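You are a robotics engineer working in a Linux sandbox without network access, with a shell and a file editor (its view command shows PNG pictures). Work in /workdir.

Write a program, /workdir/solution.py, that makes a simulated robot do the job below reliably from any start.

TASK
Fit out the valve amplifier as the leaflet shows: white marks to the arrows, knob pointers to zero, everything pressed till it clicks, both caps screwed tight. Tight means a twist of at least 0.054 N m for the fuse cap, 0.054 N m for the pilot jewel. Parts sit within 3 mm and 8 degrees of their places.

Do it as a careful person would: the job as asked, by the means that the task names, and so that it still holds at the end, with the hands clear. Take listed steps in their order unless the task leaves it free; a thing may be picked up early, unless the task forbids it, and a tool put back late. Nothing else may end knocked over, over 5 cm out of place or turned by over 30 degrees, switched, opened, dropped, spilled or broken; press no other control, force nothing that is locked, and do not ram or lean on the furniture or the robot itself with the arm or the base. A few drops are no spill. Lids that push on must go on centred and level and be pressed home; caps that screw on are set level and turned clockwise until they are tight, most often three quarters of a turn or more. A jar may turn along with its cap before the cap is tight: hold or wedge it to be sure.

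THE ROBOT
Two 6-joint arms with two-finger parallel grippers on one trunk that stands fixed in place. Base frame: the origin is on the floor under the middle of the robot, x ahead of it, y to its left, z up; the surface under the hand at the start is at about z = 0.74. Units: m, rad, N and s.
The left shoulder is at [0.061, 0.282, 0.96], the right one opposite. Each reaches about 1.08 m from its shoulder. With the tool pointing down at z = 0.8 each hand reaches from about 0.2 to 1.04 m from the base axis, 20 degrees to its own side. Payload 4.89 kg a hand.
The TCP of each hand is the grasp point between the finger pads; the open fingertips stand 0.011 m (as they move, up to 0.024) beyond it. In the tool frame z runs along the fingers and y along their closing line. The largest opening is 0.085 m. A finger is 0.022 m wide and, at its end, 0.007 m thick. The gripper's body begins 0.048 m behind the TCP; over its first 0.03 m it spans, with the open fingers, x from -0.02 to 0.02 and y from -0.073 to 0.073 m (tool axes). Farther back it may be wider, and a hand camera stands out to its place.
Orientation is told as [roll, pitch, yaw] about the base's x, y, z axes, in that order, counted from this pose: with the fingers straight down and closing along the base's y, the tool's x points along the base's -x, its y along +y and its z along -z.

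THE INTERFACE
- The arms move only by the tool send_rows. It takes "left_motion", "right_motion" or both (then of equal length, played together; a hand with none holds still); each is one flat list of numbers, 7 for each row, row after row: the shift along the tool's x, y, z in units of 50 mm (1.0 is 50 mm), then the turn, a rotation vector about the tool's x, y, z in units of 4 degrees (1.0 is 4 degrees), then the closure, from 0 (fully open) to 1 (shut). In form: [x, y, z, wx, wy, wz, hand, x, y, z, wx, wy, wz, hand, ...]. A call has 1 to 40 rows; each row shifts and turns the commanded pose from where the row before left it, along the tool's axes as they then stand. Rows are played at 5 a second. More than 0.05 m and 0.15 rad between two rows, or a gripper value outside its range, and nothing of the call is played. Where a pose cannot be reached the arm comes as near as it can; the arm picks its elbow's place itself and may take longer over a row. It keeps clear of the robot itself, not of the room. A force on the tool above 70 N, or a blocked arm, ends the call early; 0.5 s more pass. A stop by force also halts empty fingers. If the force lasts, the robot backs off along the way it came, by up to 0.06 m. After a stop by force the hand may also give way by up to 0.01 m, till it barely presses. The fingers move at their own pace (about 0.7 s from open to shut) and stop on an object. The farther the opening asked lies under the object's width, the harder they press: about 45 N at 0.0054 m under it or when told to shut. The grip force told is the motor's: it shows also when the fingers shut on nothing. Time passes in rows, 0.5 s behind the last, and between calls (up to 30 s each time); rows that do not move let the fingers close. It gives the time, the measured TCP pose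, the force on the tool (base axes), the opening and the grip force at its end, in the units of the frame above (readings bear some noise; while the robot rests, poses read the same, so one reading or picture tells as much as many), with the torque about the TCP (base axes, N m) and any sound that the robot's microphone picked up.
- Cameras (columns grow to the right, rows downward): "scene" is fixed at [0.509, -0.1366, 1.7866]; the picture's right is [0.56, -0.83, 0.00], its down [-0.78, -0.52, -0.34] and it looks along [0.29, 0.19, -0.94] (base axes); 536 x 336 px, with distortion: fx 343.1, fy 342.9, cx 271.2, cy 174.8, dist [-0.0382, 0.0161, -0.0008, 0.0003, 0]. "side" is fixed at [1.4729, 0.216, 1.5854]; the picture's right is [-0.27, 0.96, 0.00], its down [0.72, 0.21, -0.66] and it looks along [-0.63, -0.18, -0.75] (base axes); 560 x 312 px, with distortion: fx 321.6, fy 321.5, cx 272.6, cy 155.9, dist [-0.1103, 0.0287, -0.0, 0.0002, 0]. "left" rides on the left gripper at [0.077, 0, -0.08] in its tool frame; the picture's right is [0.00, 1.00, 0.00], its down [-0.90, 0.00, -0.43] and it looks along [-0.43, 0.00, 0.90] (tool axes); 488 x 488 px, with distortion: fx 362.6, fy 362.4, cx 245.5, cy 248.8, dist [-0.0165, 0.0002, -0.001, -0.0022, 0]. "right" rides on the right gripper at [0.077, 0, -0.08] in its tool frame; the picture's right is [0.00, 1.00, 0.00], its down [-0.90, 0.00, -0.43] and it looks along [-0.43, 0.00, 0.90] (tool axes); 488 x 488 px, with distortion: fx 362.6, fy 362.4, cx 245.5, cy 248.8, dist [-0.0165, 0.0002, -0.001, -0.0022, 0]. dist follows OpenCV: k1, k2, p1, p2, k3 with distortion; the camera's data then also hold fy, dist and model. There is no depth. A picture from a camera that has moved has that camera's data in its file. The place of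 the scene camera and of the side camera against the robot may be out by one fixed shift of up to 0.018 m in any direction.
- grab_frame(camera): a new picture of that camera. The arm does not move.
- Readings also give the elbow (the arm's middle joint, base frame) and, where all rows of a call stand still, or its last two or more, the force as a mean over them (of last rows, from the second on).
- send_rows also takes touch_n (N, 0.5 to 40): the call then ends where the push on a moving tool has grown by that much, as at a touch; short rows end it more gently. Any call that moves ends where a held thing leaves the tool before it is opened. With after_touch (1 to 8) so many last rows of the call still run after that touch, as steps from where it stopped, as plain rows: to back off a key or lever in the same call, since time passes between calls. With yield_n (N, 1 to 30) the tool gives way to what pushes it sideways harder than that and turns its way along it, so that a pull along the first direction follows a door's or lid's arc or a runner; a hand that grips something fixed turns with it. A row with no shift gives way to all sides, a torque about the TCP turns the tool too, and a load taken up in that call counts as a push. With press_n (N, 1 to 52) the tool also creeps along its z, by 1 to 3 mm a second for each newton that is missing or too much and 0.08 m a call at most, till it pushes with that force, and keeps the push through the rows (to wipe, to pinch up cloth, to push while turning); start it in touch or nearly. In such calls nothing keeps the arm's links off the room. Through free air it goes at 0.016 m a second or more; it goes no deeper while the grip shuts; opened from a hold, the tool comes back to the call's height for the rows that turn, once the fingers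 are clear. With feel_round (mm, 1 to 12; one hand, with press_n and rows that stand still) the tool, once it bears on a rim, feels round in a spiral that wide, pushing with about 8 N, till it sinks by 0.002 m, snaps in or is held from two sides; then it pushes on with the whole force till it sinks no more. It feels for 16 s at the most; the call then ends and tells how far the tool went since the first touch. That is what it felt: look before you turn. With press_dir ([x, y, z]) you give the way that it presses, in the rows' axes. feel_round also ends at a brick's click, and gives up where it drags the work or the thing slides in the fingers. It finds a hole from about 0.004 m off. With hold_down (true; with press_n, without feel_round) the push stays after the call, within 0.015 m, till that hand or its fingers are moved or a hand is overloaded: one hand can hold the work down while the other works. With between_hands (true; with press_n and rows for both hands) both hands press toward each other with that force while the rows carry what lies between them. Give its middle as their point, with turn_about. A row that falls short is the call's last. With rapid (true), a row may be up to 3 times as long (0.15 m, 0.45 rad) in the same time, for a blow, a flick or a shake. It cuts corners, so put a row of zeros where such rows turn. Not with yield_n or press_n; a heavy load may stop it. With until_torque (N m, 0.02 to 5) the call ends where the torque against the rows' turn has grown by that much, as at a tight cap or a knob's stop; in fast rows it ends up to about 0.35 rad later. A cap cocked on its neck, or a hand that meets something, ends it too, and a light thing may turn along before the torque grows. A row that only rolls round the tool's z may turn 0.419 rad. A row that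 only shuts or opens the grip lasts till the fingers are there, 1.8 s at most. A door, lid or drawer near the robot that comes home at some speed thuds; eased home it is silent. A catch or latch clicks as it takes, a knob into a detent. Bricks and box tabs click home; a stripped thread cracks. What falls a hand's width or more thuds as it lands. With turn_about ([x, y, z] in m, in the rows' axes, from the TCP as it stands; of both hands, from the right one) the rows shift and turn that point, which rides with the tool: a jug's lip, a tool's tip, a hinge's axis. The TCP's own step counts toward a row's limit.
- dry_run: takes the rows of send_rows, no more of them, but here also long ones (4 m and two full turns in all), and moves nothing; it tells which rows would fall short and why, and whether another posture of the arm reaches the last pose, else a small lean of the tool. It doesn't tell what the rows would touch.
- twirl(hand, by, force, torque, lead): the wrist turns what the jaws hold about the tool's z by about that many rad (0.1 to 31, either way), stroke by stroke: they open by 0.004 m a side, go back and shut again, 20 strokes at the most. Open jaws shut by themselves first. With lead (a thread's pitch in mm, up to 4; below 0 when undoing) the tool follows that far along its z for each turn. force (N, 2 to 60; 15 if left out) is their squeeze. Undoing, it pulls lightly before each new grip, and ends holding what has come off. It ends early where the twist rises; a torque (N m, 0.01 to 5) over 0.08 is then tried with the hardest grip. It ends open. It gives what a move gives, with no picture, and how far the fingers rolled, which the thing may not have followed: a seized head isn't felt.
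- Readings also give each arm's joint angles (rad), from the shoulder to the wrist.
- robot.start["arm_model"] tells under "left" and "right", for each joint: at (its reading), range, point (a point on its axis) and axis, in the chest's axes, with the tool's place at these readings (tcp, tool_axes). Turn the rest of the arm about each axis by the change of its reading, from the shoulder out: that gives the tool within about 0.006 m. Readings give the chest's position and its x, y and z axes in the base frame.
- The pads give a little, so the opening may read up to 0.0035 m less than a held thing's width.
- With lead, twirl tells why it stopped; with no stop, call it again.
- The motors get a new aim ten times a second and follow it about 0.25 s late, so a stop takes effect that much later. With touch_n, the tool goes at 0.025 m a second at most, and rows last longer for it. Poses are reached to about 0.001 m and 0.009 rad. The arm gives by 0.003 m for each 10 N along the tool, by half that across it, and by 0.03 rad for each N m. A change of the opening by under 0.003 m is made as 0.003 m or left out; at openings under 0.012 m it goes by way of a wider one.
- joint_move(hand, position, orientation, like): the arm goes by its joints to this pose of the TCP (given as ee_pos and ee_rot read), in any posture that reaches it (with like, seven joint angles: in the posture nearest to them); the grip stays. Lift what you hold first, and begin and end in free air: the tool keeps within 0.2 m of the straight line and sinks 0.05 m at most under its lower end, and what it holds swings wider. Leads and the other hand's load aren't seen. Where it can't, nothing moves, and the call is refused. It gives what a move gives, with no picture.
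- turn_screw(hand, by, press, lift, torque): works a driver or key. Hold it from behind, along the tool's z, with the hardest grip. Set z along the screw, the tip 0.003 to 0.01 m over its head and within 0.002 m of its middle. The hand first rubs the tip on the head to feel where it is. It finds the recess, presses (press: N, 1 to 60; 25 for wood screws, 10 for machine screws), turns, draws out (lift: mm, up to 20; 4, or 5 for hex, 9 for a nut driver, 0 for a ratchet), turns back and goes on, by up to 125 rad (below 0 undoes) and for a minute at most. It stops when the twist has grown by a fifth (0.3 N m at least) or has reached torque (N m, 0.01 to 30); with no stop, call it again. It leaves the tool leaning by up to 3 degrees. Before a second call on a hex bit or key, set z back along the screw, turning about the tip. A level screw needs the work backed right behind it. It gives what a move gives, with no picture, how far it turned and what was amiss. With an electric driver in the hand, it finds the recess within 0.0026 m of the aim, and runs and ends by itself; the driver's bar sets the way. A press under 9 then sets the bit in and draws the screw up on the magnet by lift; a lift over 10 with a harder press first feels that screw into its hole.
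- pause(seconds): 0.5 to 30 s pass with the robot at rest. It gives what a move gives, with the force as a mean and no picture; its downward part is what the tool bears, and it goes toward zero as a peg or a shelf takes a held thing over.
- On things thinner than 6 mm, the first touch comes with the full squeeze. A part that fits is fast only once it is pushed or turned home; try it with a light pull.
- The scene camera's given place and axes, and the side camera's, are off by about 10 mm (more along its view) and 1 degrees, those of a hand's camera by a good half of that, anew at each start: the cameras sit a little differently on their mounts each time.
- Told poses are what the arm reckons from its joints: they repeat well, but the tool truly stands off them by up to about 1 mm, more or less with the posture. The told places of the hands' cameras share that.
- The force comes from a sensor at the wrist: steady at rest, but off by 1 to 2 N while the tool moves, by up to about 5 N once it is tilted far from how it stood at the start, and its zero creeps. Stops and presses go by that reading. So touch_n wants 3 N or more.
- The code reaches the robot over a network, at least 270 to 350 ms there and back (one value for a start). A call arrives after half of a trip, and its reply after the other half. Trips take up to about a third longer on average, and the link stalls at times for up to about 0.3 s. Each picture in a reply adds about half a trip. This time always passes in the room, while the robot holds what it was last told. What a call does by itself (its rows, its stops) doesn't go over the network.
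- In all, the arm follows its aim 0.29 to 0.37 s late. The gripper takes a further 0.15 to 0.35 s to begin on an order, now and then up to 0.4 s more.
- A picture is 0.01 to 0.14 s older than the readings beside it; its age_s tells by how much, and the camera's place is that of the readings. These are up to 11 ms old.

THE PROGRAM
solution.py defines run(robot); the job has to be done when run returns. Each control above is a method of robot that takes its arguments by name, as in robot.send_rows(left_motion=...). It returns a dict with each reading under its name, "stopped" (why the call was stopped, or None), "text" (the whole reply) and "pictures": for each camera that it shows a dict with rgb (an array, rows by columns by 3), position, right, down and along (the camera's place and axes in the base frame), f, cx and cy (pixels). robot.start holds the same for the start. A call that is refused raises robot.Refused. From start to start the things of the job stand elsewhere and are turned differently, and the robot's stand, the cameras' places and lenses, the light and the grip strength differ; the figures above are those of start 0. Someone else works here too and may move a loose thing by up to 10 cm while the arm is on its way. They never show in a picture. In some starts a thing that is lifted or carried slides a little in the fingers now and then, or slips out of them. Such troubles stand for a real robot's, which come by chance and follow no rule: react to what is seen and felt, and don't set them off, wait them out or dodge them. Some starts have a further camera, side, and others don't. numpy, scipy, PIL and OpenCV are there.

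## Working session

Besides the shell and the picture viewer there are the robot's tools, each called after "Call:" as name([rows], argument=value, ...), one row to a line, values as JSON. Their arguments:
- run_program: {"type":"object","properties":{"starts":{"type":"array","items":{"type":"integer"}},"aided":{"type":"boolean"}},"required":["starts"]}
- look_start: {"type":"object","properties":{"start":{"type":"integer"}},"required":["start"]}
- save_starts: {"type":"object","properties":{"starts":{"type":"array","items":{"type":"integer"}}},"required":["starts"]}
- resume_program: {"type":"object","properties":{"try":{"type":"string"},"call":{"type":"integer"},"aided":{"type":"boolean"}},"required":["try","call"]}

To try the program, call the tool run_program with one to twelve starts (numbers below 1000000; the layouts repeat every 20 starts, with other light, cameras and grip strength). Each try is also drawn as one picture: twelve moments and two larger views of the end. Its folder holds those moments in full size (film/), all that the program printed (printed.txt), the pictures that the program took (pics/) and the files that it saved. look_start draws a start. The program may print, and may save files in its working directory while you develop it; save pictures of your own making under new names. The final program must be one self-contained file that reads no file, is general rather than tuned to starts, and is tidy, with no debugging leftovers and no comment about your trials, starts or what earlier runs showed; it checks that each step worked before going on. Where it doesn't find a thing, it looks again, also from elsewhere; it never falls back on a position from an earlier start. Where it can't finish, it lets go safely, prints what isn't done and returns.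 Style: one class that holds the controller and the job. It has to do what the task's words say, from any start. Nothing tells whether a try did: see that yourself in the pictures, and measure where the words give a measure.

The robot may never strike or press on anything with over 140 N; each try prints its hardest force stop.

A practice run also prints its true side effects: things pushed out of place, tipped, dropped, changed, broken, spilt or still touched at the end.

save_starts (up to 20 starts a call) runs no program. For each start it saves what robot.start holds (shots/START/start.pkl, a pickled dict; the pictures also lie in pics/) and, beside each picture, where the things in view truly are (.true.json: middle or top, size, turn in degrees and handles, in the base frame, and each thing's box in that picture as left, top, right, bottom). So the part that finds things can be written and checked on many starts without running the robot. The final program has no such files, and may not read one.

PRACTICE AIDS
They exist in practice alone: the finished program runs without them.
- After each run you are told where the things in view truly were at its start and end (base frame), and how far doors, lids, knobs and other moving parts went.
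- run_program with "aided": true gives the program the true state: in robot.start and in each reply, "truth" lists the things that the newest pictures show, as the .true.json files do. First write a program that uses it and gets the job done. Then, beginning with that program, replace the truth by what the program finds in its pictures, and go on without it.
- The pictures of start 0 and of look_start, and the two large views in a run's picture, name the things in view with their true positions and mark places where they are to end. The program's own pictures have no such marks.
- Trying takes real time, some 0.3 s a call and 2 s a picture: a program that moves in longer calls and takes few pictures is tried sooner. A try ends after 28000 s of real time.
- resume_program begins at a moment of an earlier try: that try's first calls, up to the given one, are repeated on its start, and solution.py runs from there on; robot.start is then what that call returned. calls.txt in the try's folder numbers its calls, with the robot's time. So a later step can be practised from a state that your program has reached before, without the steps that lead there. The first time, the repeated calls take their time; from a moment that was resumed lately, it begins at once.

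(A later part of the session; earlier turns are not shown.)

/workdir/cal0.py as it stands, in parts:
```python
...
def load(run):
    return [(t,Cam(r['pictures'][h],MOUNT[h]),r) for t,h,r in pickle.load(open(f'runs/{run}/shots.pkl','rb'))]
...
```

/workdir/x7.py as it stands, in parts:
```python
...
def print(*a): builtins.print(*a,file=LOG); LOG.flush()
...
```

```bash
cd /workdir; cat > rel.py <<'EOF'
import sys,re,numpy as np
for s in sys.argv[2:]:
    print('== start',s); out=[]; 
    for l in open(f'runs/{sys.argv[1]}_start{s}/log.txt'):
        m=re.match(r'\s+TRUE (.*) (grip|up30|lift|carried|over|pressed) \[(.*?)\] (\S+) (\S+) rel \[(.*?)\] w (\S+)',l)
        if m:
            if m[2]=='grip': 
                if out: print(' | '.join(out))
                out=[m[1]]
            v=np.array(m[6].split(),float); out.append('%s %.0f,%.0f,%.0f y%.0f t%s'%(m[2][:2],*v,float(m[4]),m[5]))
        elif 'heard' in l and 'snap' not in l or 'EVENT' in l or 'STOP' in l and 'touch' not in l: out.append('** '+l[:12].strip()+' '+l[l.find("['"):].strip()[:70])
    print(' | '.join(out))
EOF
python rel.py 011 3 5 9 12 4
```

```text
== start 3
power | gr -0,0,-39 y-74 t0 | up -0,0,-39 y-74 t0 | li -0,0,-39 y-74 t0 | ca -1,0,-39 y-89 t0 | ov 0,1,-38 y-89 t0 | ** STOP stopped  | pr -1,1,-40 y-89 t0
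power | gr -0,0,-38 y-89 t0 | up 0,0,-38 y-89 t0 | li 0,-0,-38 y-89 t0 | ca 0,-0,-40 y-90 t0 | ov 0,1,-39 y-90 t0 | ** STOP stopped  | pr 1,1,-39 y-90 t0
rect | gr 0,1,-28 y-75 t0 | up 0,1,-28 y-75 t0 | li 0,1,-27 y-75 t0 | ca 1,1,-28 y-90 t0 | ov 1,0,-28 y-90 t0 | ** STOP stopped  | pr 0,1,-27 y-90 t1
input | gr -1,1,-28 y-96 t0 | up -0,0,-28 y-96 t0 | li 0,1,-28 y-96 t0 | ca -0,-0,-28 y-90 t0 | ov -0,-0,-28 y-90 t0 | ** STOP stopped  | pr -0,0,-27 y-90 t1
can | gr 2,0,-34 y-101 t0 | up 2,0,-34 y-101 t0 | li 2,0,-34 y-101 t0 | ca 2,0,-34 y-90 t0 | ov 2,0,-34 y-90 t0 | ** STOP stopped  | pr 2,1,-32 y-90 t2
can | gr 2,-0,-32 y-112 t0 | up 2,-0,-31 y-112 t0 | li 3,-0,-31 y-112 t0 | ca 2,0,-31 y-96 t0 | ov 2,0,-31 y-96 t0 | ** STOP stopped  | pr 3,0,-31 y-96 t1
preamp | gr 0,-0,-34 y-95 t0 | up -0,-0,-33 y-95 t0 | li 1,-0,-34 y-95 t0 | ca -0,0,-34 y-81 t0 | ov 0,-0,-34 y-81 t1 | ** STOP stopped  | pr 0,0,-34 y-81 t0
preamp | gr -1,0,-33 y-113 t0 | up -0,0,-32 y-113 t0 | li -1,0,-33 y-113 t0 | ca -0,0,-33 y-90 t0 | ov -0,0,-33 y-90 t0 | ** STOP stopped  | pr -1,0,-33 y-90 t0
preamp | gr 0,-1,-32 y-113 t0 | up 0,-1,-32 y-113 t0 | li 1,-0,-32 y-113 t0 | ca 1,0,-33 y-77 t0 | ov 1,-0,-32 y-77 t0 | ** STOP stopped  | pr 0,-0,-32 y-77 t1
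shield | gr 2,-0,-39 y-90 t0 | up 2,0,-40 y-90 t0 | li 2,0,-40 y-90 t0 | ca 2,0,-39 y-90 t0 | ov 2,0,-39 y-90 t0 | ** STOP stopped  | pr 1,0,-38 y-90 t1
shield | gr -1,0,-38 y-90 t0 | up -1,1,-38 y-90 t0 | li -0,0,-38 y-90 t0 | ca -1,0,-38 y-90 t0 | ov -1,0,-38 y-90 t0 | ** STOP stopped  | pr -1,0,-38 y-90 t0
shield | gr 0,0,-40 y-90 t0 | up 0,0,-40 y-90 t0 | li 1,-0,-40 y-90 t0 | ca 1,0,-40 y-90 t0 | ov 1,-0,-40 y-90 t1 | ** STOP stopped  | pr 0,0,-40 y-90 t0
bulb | gr -0,0,-28 y-90 t2 | up -0,0,-28 y-90 t2 | li -0,0,-28 y-90 t2 | ca 1,0,-28 y-90 t2 | ov -0,0,-28 y-90 t2 | ** STOP stopped  | pr 0,1,-28 y-90 t1
mains | gr -2,0,-31 y-90 t1 | up -2,0,-31 y-90 t1 | li -1,0,-30 y-90 t1 | ca -2,0,-31 y-90 t1 | ov -3,-0,-29 y-83 t10 | ** STOP stopped  | pr -4,0,-29 y-83 t11
jewel | gr 1,1,-14 y-90 t1 | up 1,1,-13 y-90 t1 | li 1,-0,-13 y-90 t1 | ca 1,0,-14 y-90 t1 | ov 0,0,-13 y-90 t1 | ** STOP stopped  | pr 1,1,-14 y-90 t1
fuse cap | gr 0,1,-18 y-90 t0 | up -1,1,-18 y-90 t0 | li 0,-0,-18 y-90 t0 | ca 0,1,-18 y-90 t0 | ov 0,0,-17 y-91 t2 | ** STOP stopped  | pr -0,1,-12 y-90 t6 | ** STOP stopped  | ** STOP stopped  | ** STOP stopped  | ** STOP stopped 
== start 5
power | gr 0,0,-38 y-74 t0 | up 0,-0,-38 y-74 t0 | li 0,-0,-38 y-74 t0 | ca 0,0,-38 y-89 t0 | ov 0,0,-38 y-89 t0 | ** STOP stopped  | pr -0,1,-38 y-90 t1
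power | gr 1,0,-39 y-89 t0 | up 1,0,-39 y-89 t0 | li 2,-0,-39 y-89 t0 | ca 1,0,-39 y-90 t0 | ov 2,1,-39 y-90 t0 | ** STOP stopped  | pr 2,0,-39 y-90 t2
rect | gr 0,-0,-29 y-74 t0 | up 0,1,-29 y-74 t0 | li 0,1,-29 y-75 t0 | ca 1,-0,-30 y-90 t0 | ov 0,0,-29 y-90 t0 | ** STOP stopped  | pr 0,0,-29 y-90 t0
input | gr 0,0,-26 y-96 t0 | up 0,0,-27 y-96 t0 | li 0,0,-27 y-96 t0 | ca 0,0,-28 y-90 t0 | ov 1,0,-27 y-90 t0 | ** STOP stopped  | pr 0,1,-27 y-90 t0
can | gr 2,-0,-33 y-101 t0 | up 2,-0,-33 y-101 t0 | li 2,-0,-33 y-101 t0 | ca 2,-0,-34 y-90 t0 | ov 2,1,-34 y-90 t0 | ** STOP stopped  | pr 3,0,-32 y-90 t1
can | gr -0,-0,-33 y-112 t0 | up 1,-0,-34 y-112 t0 | li 1,-0,-34 y-112 t0 | ca 0,0,-34 y-90 t0 | ov 2,1,-34 y-90 t0 | ** STOP stopped  | pr 1,0,-33 y-90 t1
preamp | gr -1,-1,-32 y-95 t0 | up -1,-1,-32 y-95 t0 | li -1,-0,-32 y-95 t0 | ca 1,-1,-33 y-90 t0 | ov -0,-1,-32 y-90 t0 | ** STOP stopped  | pr 0,-0,-32 y-90 t0
preamp | gr -2,-1,-33 y-113 t0 | up -1,0,-33 y-113 t0 | li -1,0,-32 y-113 t0 | ca -1,-0,-33 y-90 t1 | ov -1,-1,-34 y-90 t1 | ** STOP stopped  | pr -1,-0,-33 y-90 t0
preamp | gr -1,0,-33 y-113 t0 | up -1,-0,-33 y-113 t0 | li -0,-0,-33 y-113 t0 | ca -0,-1,-33 y-89 t0 | ov -0,-0,-33 y-89 t0 | ** STOP stopped  | pr 0,-0,-33 y-89 t0
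shield | gr -1,-1,-38 y-90 t0 | up -1,-1,-39 y-90 t0 | li -1,-0,-38 y-90 t0 | ca -0,-0,-39 y-90 t0 | ov -1,-0,-39 y-90 t0 | ** STOP stopped  | pr 0,-0,-38 y-90 t0
shield | gr -3,-0,-39 y-90 t1 | up -3,-0,-39 y-90 t1 | li -2,-1,-38 y-90 t1 | ca -2,-1,-39 y-90 t1 | ov -2,-0,-40 y-90 t1 | ** STOP stopped  | pr -2,-0,-39 y-90 t0
shield | gr 0,-1,-38 y-90 t0 | up 0,-1,-38 y-90 t0 | li 1,-1,-39 y-90 t0 | ca 1,-1,-39 y-90 t0 | ov 1,-1,-39 y-90 t0 | ** STOP stopped  | pr 1,-0,-38 y-90 t1
bulb | gr -0,0,-26 y-90 t0 | up -0,1,-26 y-90 t0 | li 0,0,-26 y-90 t0 | ca 0,-0,-27 y-90 t0 | ov 0,0,-26 y-90 t0 | ** STOP stopped  | pr 0,0,-26 y-90 t0
mains | gr -0,-1,-31 y-90 t1 | up 0,0,-30 y-90 t1 | li 1,0,-30 y-90 t1 | ca 0,1,-31 y-90 t1 | ov 0,-0,-32 y-90 t1 | ** STOP stopped  | pr 0,0,-30 y-90 t0
jewel | gr 0,0,-13 y-90 t1 | up -1,0,-13 y-90 t1 | li -0,-0,-12 y-90 t1 | ca -0,0,-13 y-90 t1 | ov 0,0,-13 y-90 t1 | ** STOP stopped  | pr 0,0,-13 y-90 t0
fuse cap | gr 0,1,-19 y-90 t0 | up -1,-0,-18 y-90 t0 | li -0,-0,-18 y-90 t0 | ca 0,0,-19 y-90 t0 | ov -0,0,-19 y-90 t0 | ** STOP stopped  | pr 0,0,-18 y-90 t0
knob | gr 0,-1,-20 y-65 t0 | up 1,0,-19 y-65 t0 | li 1,0,-20 y-65 t0 | ca 1,-1,-19 y-90 t0 | ov 0,-0,-18 y-88 t16 | ** STOP stopped  | pr 0,-0,-18 y-88 t15 | ca -29,49,-77 y-66 t97 | ov -29,49,-39 y-66 t97 | ** STOP stopped  | pr -29,49,-21 y-66 t97 | ca -29,109,-77 y-66 t97 | ov -29,109,-39 y-66 t97 | ** STOP stopped  | pr -29,108,-20 y-66 t97 | ** STOP stopped 
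== start 9
power | gr -0,-1,-38 y-74 t0 | up -0,-1,-38 y-74 t0 | li -0,-1,-38 y-74 t0 | ca -0,-0,-39 y-90 t0 | ov -0,-1,-39 y-90 t1 | ** STOP stopped  | pr -1,0,-39 y-90 t0
power | gr 1,-0,-38 y-89 t0 | up 1,-0,-38 y-89 t0 | li 1,-0,-38 y-89 t0 | ca 1,0,-38 y-90 t0 | ov 1,0,-39 y-90 t0 | ** STOP stopped  | pr 1,-1,-39 y-90 t0
rect | gr 0,-0,-28 y-75 t0 | up 1,-1,-28 y-75 t0 | li 2,-1,-28 y-75 t0 | ca 0,-0,-29 y-90 t0 | ov 1,0,-28 y-90 t0 | ** STOP stopped  | pr 1,-1,-28 y-90 t0
input | gr 0,-0,-28 y-96 t0 | up 0,-0,-28 y-96 t0 | li 0,-0,-28 y-96 t0 | ca -0,-0,-30 y-90 t0 | ov 0,-1,-29 y-90 t0 | ** STOP stopped  | pr -1,-1,-28 y-90 t1
can | gr 0,-1,-32 y-101 t0 | up 0,-1,-32 y-101 t0 | li 0,-1,-33 y-101 t0 | ca 0,-1,-33 y-90 t0 | ov 0,-1,-32 y-90 t0 | ** STOP stopped  | pr 1,-1,-33 y-90 t0
can | gr 1,-1,-33 y-112 t0 | up 1,-1,-32 y-112 t0 | li 1,-1,-33 y-112 t0 | ca 1,-0,-32 y-90 t0 | ov 1,-0,-33 y-90 t0 | ** STOP stopped  | pr 1,-1,-33 y-91 t0
preamp | gr -1,0,-33 y-94 t0 | up -1,0,-33 y-94 t0 | li -1,-0,-33 y-94 t0 | ca -0,-0,-34 y-89 t0 | ov -1,0,-33 y-89 t1 | ** STOP stopped  | pr -0,0,-33 y-89 t0
preamp | gr 1,-1,-31 y-113 t0 | up 1,-1,-32 y-113 t0 | li 1,0,-32 y-113 t0 | ca 2,0,-31 y-90 t1 | ov 1,-0,-31 y-90 t0 | ** STOP stopped  | pr 1,0,-31 y-90 t1
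preamp | gr 0,-0,-33 y-113 t0 | up 0,-0,-34 y-113 t0 | li 0,0,-34 y-113 t0 | ca 0,0,-33 y-90 t0 | ov 0,0,-34 y-90 t0 | ** STOP stopped  | pr 1,0,-33 y-90 t0
shield | gr 1,0,-39 y-90 t0 | up 1,0,-39 y-90 t0 | li 1,1,-39 y-90 t0 | ca 1,0,-39 y-90 t0 | ov 1,1,-39 y-90 t1 | ** STOP stopped  | pr 1,-0,-39 y-90 t1
shield | gr 1,0,-40 y-90 t0 | up 0,0,-40 y-90 t0 | li 0,-0,-40 y-90 t0 | ca 1,-0,-40 y-90 t0 | ov 1,0,-40 y-90 t0 | ** STOP stopped  | pr 1,0,-40 y-90 t0
shield | gr 1,0,-39 y-90 t0 | up 1,0,-39 y-90 t0 | li 1,-0,-39 y-90 t0 | ca 2,-0,-40 y-90 t0 | ov 2,0,-39 y-90 t0 | ** STOP stopped  | pr 0,0,-39 y-90 t1
bulb | gr 1,-0,-28 y-90 t2 | up 1,-0,-28 y-90 t2 | li 1,-0,-28 y-90 t2 | ca 0,-0,-28 y-90 t1 | ov 1,-0,-28 y-90 t1 | ** STOP stopped  | pr 0,0,-27 y-90 t2
mains | gr 2,-0,-29 y-90 t1 | up 1,-0,-29 y-90 t1 | li 2,-1,-29 y-90 t1 | ca 1,-0,-29 y-90 t0 | ov 1,-1,-30 y-90 t0 | ** STOP stopped  | pr 1,-0,-29 y-90 t1
jewel | gr 2,-0,-13 y-90 t0 | up 1,-0,-13 y-90 t0 | li 2,-0,-13 y-90 t0 | ca 1,-1,-13 y-90 t0 | ov 2,-1,-14 y-90 t0 | ** STOP stopped  | pr 1,0,-14 y-90 t0
fuse cap | gr 2,-0,-18 y-90 t0 | up 1,-0,-17 y-90 t0 | li 2,-1,-17 y-90 t0 | ca 1,-1,-17 y-90 t0 | ov 2,-1,-18 y-91 t0 | pr 1,-0,-17 y-91 t0
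knob | gr 0,0,-22 y-65 t0 | up 1,0,-22 y-65 t0 | li 0,0,-21 y-65 t0 | ca 1,-0,-22 y-90 t0 | ov 0,0,-21 y-90 t0 | ** STOP stopped  | pr 1,0,-22 y-90 t0
knob | gr 1,0,-20 y-82 t0 | up 0,0,-19 y-82 t0 | li 1,-0,-19 y-82 t0 | ca 0,0,-20 y-90 t0 | ov 0,0,-19 y-91 t0 | ** STOP stopped  | pr 0,0,-20 y-91 t0 | ca -0,59,-77 y-91 t0 | ov -1,60,-42 y-91 t0 | ** STOP stopped  | pr -2,61,-41 y-91 t0 | ca -0,119,-77 y-91 t0 | ov 0,120,-38 y-91 t0 | ** STOP stopped  | pr -1,120,-25 y-91 t0
== start 12
power | gr 0,0,-38 y-74 t0 | up 0,0,-38 y-74 t0 | li -0,-0,-38 y-74 t0 | ca -2,0,-39 y-84 t1 | ov -3,-0,-39 y-84 t1 | ** STOP stopped  | pr -2,0,-38 y-84 t0
power | gr 1,-0,-40 y-89 t0 | up 1,-0,-40 y-89 t0 | li 0,0,-40 y-97 t1 | ca -0,1,-41 y-98 t1 | ov -0,0,-41 y-98 t1 | ** STOP stopped  | pr -1,0,-41 y-99 t0
rect | gr -1,-0,-28 y-75 t0 | up -0,-0,-28 y-75 t0 | li -1,0,-28 y-75 t0 | ca -1,0,-27 y-90 t0 | ov -1,0,-28 y-81 t1 | ** STOP stopped  | pr -1,0,-28 y-81 t0
input | gr 0,0,-28 y-96 t0 | up 0,-0,-28 y-96 t0 | li 0,0,-27 y-96 t0 | ca 1,0,-28 y-90 t0 | ov 1,-0,-28 y-90 t0 | ** STOP stopped  | pr 1,0,-27 y-90 t0
can | gr 0,1,-33 y-101 t0 | up 0,0,-33 y-101 t0 | li -0,0,-33 y-93 t0 | ca 0,0,-33 y-83 t0 | ov 0,-0,-33 y-83 t0 | ** STOP stopped  | pr 0,0,-34 y-82 t0
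can | gr 1,-0,-35 y-112 t0 | up 1,-0,-34 y-112 t0 | li -0,-0,-34 y-112 t0 | ca 0,-0,-35 y-91 t0 | ov 0,0,-35 y-91 t0 | ** STOP stopped  | pr 0,0,-35 y-91 t0
preamp | gr 0,0,-33 y-94 t0 | up 1,0,-33 y-94 t0 | li 1,-0,-33 y-94 t0 | ca 0,-0,-33 y-89 t0 | ov 0,0,-33 y-89 t0 | ** STOP stopped  | pr 0,0,-34 y-89 t0
preamp | gr -0,0,-34 y-113 t0 | up 0,0,-34 y-113 t0 | li -0,0,-34 y-113 t0 | ca -1,0,-34 y-90 t0 | ov -1,0,-34 y-90 t0 | ** STOP stopped  | pr -0,0,-34 y-90 t0
preamp | gr -1,1,-33 y-112 t0 | up -0,1,-33 y-112 t0 | li -1,0,-33 y-112 t0 | ca -1,0,-33 y-90 t0 | ov -1,0,-33 y-89 t1 | ** STOP stopped  | pr -0,1,-33 y-89 t0
shield | gr 0,0,-39 y-90 t0 | up 0,0,-39 y-90 t0 | li 1,0,-39 y-90 t0 | ca 0,1,-39 y-90 t0 | ov 1,0,-40 y-91 t1 | ** STOP stopped  | pr 0,1,-38 y-90 t2
shield | gr -0,-0,-40 y-90 t1 | up -0,-0,-40 y-90 t1 | li 0,0,-40 y-90 t1 | ** STOP stopped  | ** carried ['heard: thud', 'stopped in row 4 (right hand): the held thing left th | ca -38,-43,-215 y-125 t90 | ** EVENT lost s 
shield | gr 0,0,-38 y-90 t0 | up 0,0,-38 y-90 t0 | li 0,0,-39 y-90 t0 | ca -1,0,-37 y-90 t2 | ov -0,1,-36 y-90 t2 | ** STOP stopped  | pr -1,1,-36 y-90 t0
bulb | gr -0,-0,-27 y-90 t3 | up -1,-0,-26 y-90 t2 | li -0,-0,-27 y-90 t2 | ca 0,0,-26 y-90 t2 | ov 0,0,-26 y-89 t2 | ** STOP stopped  | pr 0,0,-26 y-90 t1
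mains | gr 0,0,-30 y-90 t0 | up 0,0,-30 y-90 t0 | li 1,0,-30 y-90 t0 | ca 0,1,-30 y-90 t0 | ov 0,0,-30 y-90 t0 | ** STOP stopped  | pr 0,0,-30 y-90 t0
jewel | gr -0,-0,-13 y-90 t1 | up 0,-0,-13 y-90 t1 | li 0,0,-12 y-90 t1 | ca 1,1,-13 y-90 t1 | ov 0,0,-12 y-90 t1 | ** STOP stopped  | pr 1,0,-13 y-90 t0
fuse cap | gr 2,0,-18 y-90 t0 | up 0,0,-18 y-90 t0 | li 1,-0,-17 y-90 t0 | ca 1,0,-17 y-90 t0 | ov 2,0,-18 y-90 t0 | pr 1,0,-17 y-90 t0
knob | gr -0,0,-20 y-65 t0 | up -0,0,-20 y-65 t0 | li 0,0,-20 y-65 t0 | ca -0,0,-20 y-90 t0 | ov -1,0,-20 y-90 t0 | ** STOP stopped  | pr -0,0,-20 y-90 t0 | ** STOP stopped  | ** EVENT moved  | ca -0,120,-76 y-90 t0 | ov -0,119,-37 y-90 t0 | ** STOP stopped  | pr -1,120,-27 y-90 t0 | ** STOP stopped 
== start 4
power | gr 1,-0,-37 y-75 t0 | up 1,-0,-38 y-75 t0 | li 1,-1,-36 y-75 t0 | ca 0,-0,-37 y-89 t0 | ov 0,-0,-38 y-89 t0 | ** STOP stopped  | pr 1,-0,-38 y-89 t0
power | gr 0,-1,-37 y-89 t0 | up 0,-1,-38 y-89 t0 | li 1,-1,-38 y-89 t0 | ca 0,-1,-38 y-90 t0 | ov 0,-1,-37 y-90 t0 | ** STOP stopped  | pr 0,-0,-38 y-90 t0
rect | gr -0,-1,-28 y-75 t0 | up -0,-1,-27 y-75 t0 | li 0,-1,-27 y-75 t0 | ca 0,-1,-27 y-90 t0 | ov -0,-1,-27 y-90 t0 | ** STOP stopped  | pr 1,-0,-28 y-90 t0
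input | gr 0,-0,-28 y-96 t0 | up 0,-0,-27 y-96 t0 | li 0,-0,-28 y-96 t0 | ca 1,-1,-28 y-90 t0 | ov 0,-0,-28 y-90 t0 | ** STOP stopped  | pr -0,-0,-27 y-90 t0
can | gr 0,-0,-33 y-101 t0 | up 1,-0,-32 y-101 t0 | li 0,-0,-32 y-101 t0 | ca 1,-0,-33 y-90 t0 | ov 1,-1,-32 y-90 t0 | ** STOP stopped  | pr 1,-0,-32 y-90 t1
can | gr 0,-1,-34 y-112 t0 | up 0,-1,-34 y-112 t0 | li -0,-1,-34 y-112 t0 | ca 1,-1,-34 y-90 t0 | ov 1,-1,-34 y-90 t1 | ** STOP stopped  | pr 0,-0,-34 y-90 t1
preamp | gr -0,0,-34 y-94 t0 | up -0,0,-33 y-94 t0 | li -0,-0,-33 y-94 t0 | ca -1,0,-34 y-89 t0 | ov 0,0,-33 y-89 t0 | ** STOP stopped  | pr 0,0,-33 y-89 t0
preamp | gr 1,-1,-32 y-113 t0 | up 1,0,-32 y-113 t0 | li 2,0,-31 y-113 t0 | ca 2,-0,-32 y-90 t0 | ov 1,-0,-32 y-90 t0 | ** STOP stopped  | pr 1,0,-31 y-90 t1
preamp | gr -0,-0,-33 y-113 t0 | up -0,0,-33 y-113 t0 | li -1,-0,-33 y-113 t0 | ca -1,0,-33 y-90 t0 | ov -0,0,-33 y-90 t0 | ** STOP stopped  | pr -0,0,-33 y-90 t0
shield | gr -0,0,-38 y-90 t0 | up 0,1,-38 y-90 t0 | li 1,0,-38 y-90 t0 | ca 1,-0,-38 y-90 t0 | ov 0,0,-38 y-90 t0 | ** STOP stopped  | pr 1,0,-38 y-90 t0
shield | gr -2,0,-39 y-90 t0 | up -2,0,-40 y-90 t0 | li -2,0,-40 y-90 t0 | ca -2,-0,-39 y-90 t0 | ov -2,0,-40 y-91 t0 | ** STOP stopped  | pr -2,0,-39 y-91 t0
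shield | gr 0,1,-39 y-90 t0 | up 1,1,-38 y-90 t0 | li 1,1,-38 y-90 t0 | ca 0,0,-38 y-90 t0 | ov 0,0,-38 y-90 t0 | ** STOP stopped  | pr 0,0,-38 y-90 t1
bulb | gr 1,0,-27 y-90 t1 | up 1,0,-27 y-90 t1 | li 1,0,-27 y-90 t1 | ca 1,0,-27 y-90 t1 | ov 1,0,-27 y-90 t1 | ** STOP stopped  | pr 0,0,-26 y-90 t1
mains | gr 0,-1,-29 y-90 t1 | up 1,-1,-29 y-90 t1 | li 0,-1,-29 y-90 t1 | ca 0,-0,-29 y-90 t1 | ov 0,-1,-30 y-90 t1 | ** STOP stopped  | pr -0,-0,-29 y-90 t0
jewel | gr -0,-0,-14 y-90 t0 | up -1,-0,-14 y-90 t0 | li -1,-0,-14 y-90 t0 | ca -0,-1,-13 y-90 t0 | ov -1,-1,-14 y-90 t0 | ** STOP stopped  | pr -0,-0,-14 y-90 t0
fuse cap | gr 2,-1,-19 y-90 t1 | up 1,-1,-19 y-90 t1 | li 1,-1,-18 y-90 t1 | ca 1,-0,-18 y-90 t1 | ov 1,-1,-18 y-91 t1 | ** STOP stopped  | pr 2,-1,-19 y-91 t1
knob | gr 1,0,-22 y-65 t0 | up 1,0,-21 y-65 t0 | li 1,0,-21 y-65 t0 | ca 2,-0,-22 y-90 t0 | ov 1,0,-22 y-90 t1 | ** STOP stopped  | pr 2,0,-20 y-89 t30 | ca 5,60,-71 y-89 t28 | ov 4,60,-30 y-89 t28 | ** STOP stopped  | pr 4,60,-24 y-89 t28 | ca 4,120,-69 y-89 t28 | ov 4,120,-31 y-89 t28 | ** STOP stopped  | pr 4,120,-14 y-89 t28 | ** EVENT lost k 
```

```bash
cd /workdir; f(){ grep -n -A$3 "$2" runs/011_start$1/log.txt | head -$4 | sed -e 's/T=\[[^]]*\]//' -e 's/gf=[0-9.]*//' | cut -c1-210; echo; }; f 3 '^can grip' 20 21; f 3 '^mains grip' 19 20; f 5 '^knob grip' 19 20; tail -12 runs/011_start4/log.txt | cut -c1-250; grep -B2 -A3 'EVENT lost' runs/011_start12/log.txt | cut -c1-330; python - <<'EOF'
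import pickle
for s in (4,12):
    S=pickle.load(open(f'runs/011_start{s}/shots.pkl','rb')); print([(i,t) for i,(t,h,r) in enumerate(S) if 'lost' in t],len(S))
EOF
```

```text
96:can grip     t=194.2 p=[838.4 264.8 821.5] r=[  0.1 -14.9 -10.8] F=[0.5, 0.3, 0.0]  w=0.0345  []
97-   TRUE can grip [840. 265. 787.] -101.0 0 rel [  1.6   0.2 -34.5] w 0.0345
98-up30         t=196.1 p=[838.3 264.8 851. ] r=[  0.1 -14.8 -10.8] F=[0.3, -0.1, -1.8]  w=0.0345  []
99-   TRUE can up30 [840. 265. 817.] -101.0 0 rel [  1.7   0.2 -34. ] w 0.0345
100-lift         t=197.9 p=[838.4 264.7 920.8] r=[  0.1 -14.9 -10.8] F=[0.2, 0.3, -1.5]  w=0.0345  []
101-   TRUE can lift [840. 265. 887.] -101.0 0 rel [  1.6   0.3 -33.8] w 0.0345
102-carried      t=201.4 p=[786.6 109.7 912.7] r=[  0.1 -14.9   0. ] F=[0.3, 0.2, -1.2]  w=0.0345  []
103-   TRUE can carried [789. 110. 879.] -90.0 0 rel [  2.4   0.3 -33.7] w 0.0345
104-   resync [-1.7 -0.3  1.2]
105-over         t=205.3 p=[838.2 110.6 888.8] r=[  0.1 -14.8   0. ] F=[0.0, -0.2, -1.5]  w=0.0345  []
106-   TRUE can over [840. 111. 855.] -90.0 0 rel [  1.8   0.4 -33.8] w 0.0345
107-STOP stopped in row 9 (left hand): the force on the tool changed by as much as was asked; the commanded pose now lies on the row's line, as far along as the tool got
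108-touch        t=208.4 p=[838.1 110.7 880.4] r=[  0.1 -14.9   0. ] F=[0.4, 0.0, 0.5]  w=0.0345  ["stopped in row 9 (left hand): the force on the tool changed by as much as was asked; the commanded pose now li
109-press8       t=210.9 p=[838.  110.6 880.4] r=[  0.2 -15.    0. ] F=[-1.4, 0.5, 8.4]  w=0.0345  []
110-press22      t=213.5 p=[838.6 110.4 880.3] r=[  0.2 -15.3   0. ] F=[-2.9, 1.0, 21.3]  w=0.0345  []
111-press28      t=216.1 p=[839.5 110.3 878.6] r=[  0.2 -15.8   0. ] F=[-0.4, 1.2, 26.1]  w=0.0345  []
112-   TRUE can pressed [841. 111. 847.] -90.0 2 rel [  1.5   0.7 -31.6] w 0.0345
113-eased        t=218.3 p=[838.3 109.6 877. ] r=[ -0.2 -14.9   0. ] F=[1.0, -2.4, -0.3]  w=0.0345  []
114-up           t=221.3 p=[838.2 110.  917.1] r=[  0.2 -15.2  -0.1] F=[0.2, 0.5, -0.6]  w=0.0421  []
115-   TRUE can done [872. 104. 824.] -92.0 74 rel  w 0.0421
116-   TRUE can look-35 [840. 405. 787.] -112.0 0 rel  w 0.0481

302:mains grip   t=586.3 p=[759.9 334.9 796.1] r=[ 0.1  0.1 -0.3] F=[0.9, -0.7, 0.0]  w=0.0064  []
303-   TRUE mains grip [758. 335. 765.] -90.0 1 rel [ -1.9   0.1 -31.1] w 0.0064
304-up30         t=588.2 p=[759.5 335.  826. ] r=[ 0.1  0.1 -0.3] F=[1.4, -0.6, -0.7]  w=0.0064  []
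305-   TRUE mains up30 [758. 335. 795.] -90.0 1 rel [ -1.5   0.  -31. ] w 0.0064
306-lift         t=590.0 p=[759.3 334.7 886.3] r=[ 0.1  0.1 -0.3] F=[0.6, -0.2, -0.8]  w=0.0064  []
307-   TRUE mains lift [758. 335. 856.] -90.0 1 rel [ -1.3   0.3 -30.3] w 0.0064
308-carried      t=593.3 p=[770.6 170.8 903.6] r=[ 0.1  0.  -0.3] F=[1.0, -0.5, -0.5]  w=0.0064  []
309-   TRUE mains carried [769. 171. 873.] -90.0 1 rel [ -1.6   0.2 -30.6] w 0.0064
310-   resync [0.  0.4 6.8]
311-   resync [-0.1  0.1  6.7]
312-   resync [-0.3 -0.9  6.6]
313-over         t=597.3 p=[769.7 169.1 871.6] r=[-0.1 -0.4  0. ] F=[-10.4, -0.8, 39.9]  w=0.0064  []
314-   TRUE mains over [767. 169. 843.] -83.0 10 rel [ -2.7  -0.1 -28.6] w 0.0064
315-STOP stopped in row 3 (left hand): the force on the tool changed by as much as was asked; the commanded pose now lies on the row's line, as far along as the tool got
316-touch        t=599.2 p=[770.4 169.4 872. ] r=[ 0.1  0.3 -0.2] F=[-1.4, -1.3, 4.6]  w=0.006  ["stopped in row 3 (left hand): the force on the tool changed by as much as was asked; the commanded pose now lies
317-press4       t=601.8 p=[770.5 169.9 872.1] r=[ 0.2  0.3 -0.2] F=[-1.0, -1.3, 3.5]  w=0.006  []
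318-press8       t=604.4 p=[770.6 169.9 871.9] r=[ 0.1  0.2 -0.2] F=[-1.7, -1.6, 7.3]  w=0.006  []
319-press14      t=606.9 p=[770.6 169.7 871.8] r=[ 0.1  0.2 -0.2] F=[-3.5, -1.1, 12.9]  w=0.006  []
320-   TRUE mains pressed [767. 170. 843.] -83.0 11 rel [ -3.6   0.3 -28.8] w 0.006
321-eased        t=609.2 p=[770.7 170.2 872.3] r=[ 0.2  0.2 -0.1] F=[0.2, -0.6, 0.7]  w=0.006  []

366:knob grip    t=856.4 p=[ 759.7 -364.4  778.8] r=[ 0.2  0.2 25.2] F=[0.3, 0.1, -0.2]  w=0.0216  []
367-   TRUE knob grip [ 760. -365.  759.] -65.0 0 rel [  0.3  -0.6 -19.8] w 0.0216
368-up30         t=858.5 p=[ 759.3 -364.   808.1] r=[ 0.3  0.2 25.2] F=[0.4, -0.1, -0.7]  w=0.0216  []
369-   TRUE knob up30 [ 760. -364.  789.] -65.0 0 rel [  0.7   0.  -19.1] w 0.0216
370-lift         t=860.5 p=[ 759.2 -364.   867.6] r=[ 0.3  0.3 25.2] F=[-0.2, -0.6, 0.1]  w=0.0216  []
371-   TRUE knob lift [ 760. -364.  848.] -65.0 0 rel [  0.8   0.  -19.6] w 0.0216
372-carried      t=864.2 p=[770.   61.  886.4] r=[ 0.1  0.3 -0.2] F=[-0.8, -0.8, -0.4]  w=0.0216  []
373-   TRUE knob carried [771.  60. 867.] -90.0 0 rel [  1.   -1.  -19.4] w 0.0216
374-   resync [0.2 1.1 9.9]
375-   resync [0.3 0.4 9.7]
376-   resync [0.  1.2 9.3]
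377-over         t=868.4 p=[770.   61.2 856.8] r=[ 0.  -0.3  0.2] F=[-9.2, -3.6, 50.6]  w=0.0216  []
378-   TRUE knob over [770.  61. 839.] -88.0 16 rel [  0.   -0.2 -17.8] w 0.0216
379-STOP stopped in row 3 (right hand): the force on the tool changed by as much as was asked; the commanded pose now lies on the row's line, as far along as the tool got
380-touch        t=870.4 p=[769.8  61.2 857.3] r=[-0.6  0.4  0.4] F=[-1.0, 0.3, 5.6]  w=0.0216  ["stopped in row 3 (right hand): the force on the tool changed by as much as was asked; the commanded pose now lie
381-press4       t=873.1 p=[770.   60.1 857.6] r=[-0.8  0.8 -0.1] F=[-1.3, -0.2, 5.1]  w=0.0216  []
382-press8       t=875.7 p=[769.9  60.  857.5] r=[-0.7  0.8 -0.1] F=[-1.9, -0.8, 6.8]  w=0.0216  []
383-press22      t=878.4 p=[769.9  60.5 857.2] r=[-0.7  0.5  0.1] F=[-6.1, -1.1, 21.1]  w=0.0216  []
384-   TRUE knob pressed [770.  60. 839.] -88.0 15 rel [  0.1  -0.5 -18.2] w 0.0216
385-eased        t=880.8 p=[770.1  60.1 857.7] r=[-1.2  0.9  0. ] F=[0.0, -0.1, 0.8]  w=0.0216  []

press4       t=958.1 p=[770.1 -60.3 833.7] r=[-0.1  0.1  0. ] F=[0.6, -0.7, 0.9] T=[0.11, 0.09, -0.01] w=0.0217 gf=33.9 []
press8       t=960.7 p=[770.3 -60.1 832.4] r=[-0.1  0.1  0. ] F=[-1.4, -0.8, 7.0] T=[-0.01, 0.06, 0.01] w=0.0217 gf=34.2 []
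press22      t=963.3 p=[769.8 -60.3 831.5] r=[-0.2 -0.2  0.1] F=[-5.6, -2.7, 22.4] T=[-0.01, 0.2, 0.01] w=0.0217 gf=33.7 ['heard: snap']
   TRUE knob pressed [774.  60. 817.] -89.0 28 rel [  4.2 120.3 -14.5] w 0.0217
eased        t=965.7 p=[769.8 -60.3 831.5] r=[-0.1 -0.1  0.3] F=[0.2, -0.8, 1.2] T=[0.12, -0.03, 0.16] w=0.0217 gf=33.5 []
up           t=968.7 p=[770.  -60.4 872.2] r=[-0.1 -0.1  0.3] F=[0.2, -0.7, 0.7] T=[0.09, 0.05, -0.04] w=0.0304 gf=0.0 []
   TRUE knob done [774.  60. 817.] -89.0 28 rel  w 0.0304
knob grip    t=986.6 p=[ 759.6 -294.6  779.2] r=[-0.2  0.   0.1] F=[0.2, -0.4, 0.9] T=[0.06, 0.03, -0.03] w=0.0 gf=24.7 []
up30         t=988.6 p=[ 759.3 -294.5  808.8] r=[-0.2  0.   0.1] F=[0.3, -0.3, 0.8] T=[0.04, 0.05, -0.03] w=0.0 gf=24.4 []
EVENT lost knob up30
after        t=992.0 p=[ 759.3 -294.5  809. ] r=[-0.2  0.   0.1] F=[0.3, -0.2, 0.5] T=[0.04, 0.05, -0.04] w=0.0 gf=24.7 []
[{'name': 'red pointer knob', 'centre': [0.774, 0.06, 0.817], 'size': [0.026, 0.026, 0.02], 'yaw': -89.0, 'tilt': 28, 'foot_top_z': [0.802, 0.832]}]
carried      t=465.1 p=[ 839.5 -160.4  982. ] r=[ -0.4 -14.7   0.1] F=[0.1, -0.5, 1.7] T=[0.06, 0.02, -0.01] w=0.0 gf=34.6 ['heard: thud', 'stopped in row 4 (right hand): the held thing left the tool; the commanded pose is now the measured one']
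   TRUE shield carried [ 801. -203.  767.] -125.0 90 rel [ -38.5  -42.6 -215. ] w 0.0
EVENT lost shield carried
after        t=468.5 p=[ 839.4 -160.3  981.6] r=[ -0.3 -14.6   0.2] F=[0.3, -0.8, 0.6] T=[0.09, 0.0, 0.01] w=0.0 gf=33.5 []
[{'name': 'valve shield', 'centre': [0.837, 0.05, 0.841], 'size': [0.037, 0.036, 0.085], 'yaw': -90.0, 'tilt': 0, 'foot_top_z': [0.799, 0.884]}, {'name': 'valve shield', 'centre': [0.801, -0.204, 0.767], 'size': [0.037, 0.036, 0.085], 'yaw': -125.0, 'tilt': 90, 'foot_top_z': [0.742, 0.792]}, {'name': 'valve shield', 'centre': [0
   TRUE shield look-35 [ 840. -365.  791.] -90.0 0 rel  w 0.05
[(215, 'knob lost'), (216, 'knob lost')] 218
[(118, 'shield lost'), (119, 'shield lost')] 213
```

```bash
cd /workdir; python - <<'EOF'
import pickle,cv2,numpy as np
ims=[]
for s,idx in ((4,(203,208,209,210,211,212,215,216)),(12,(116,117,118,119))):
    S=pickle.load(open(f'runs/011_start{s}/shots.pkl','rb'))
    for i in idx:
        t,h,r=S[i]; im=r['pictures'][h]['rgb']
        im=cv2.resize(im,(400,400)) if h=='scene' else cv2.resize(im[::-1,::-1],(400,400))
        cv2.putText(im,f's{s} {i} {t}',(5,390),0,0.6,(255,0,255),2); ims.append(im)
cv2.imwrite('v/a.png',np.vstack([np.hstack(ims[i:i+4]) for i in range(0,12,4)])[...,::-1])
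EOF
```

```text
(no output)
```

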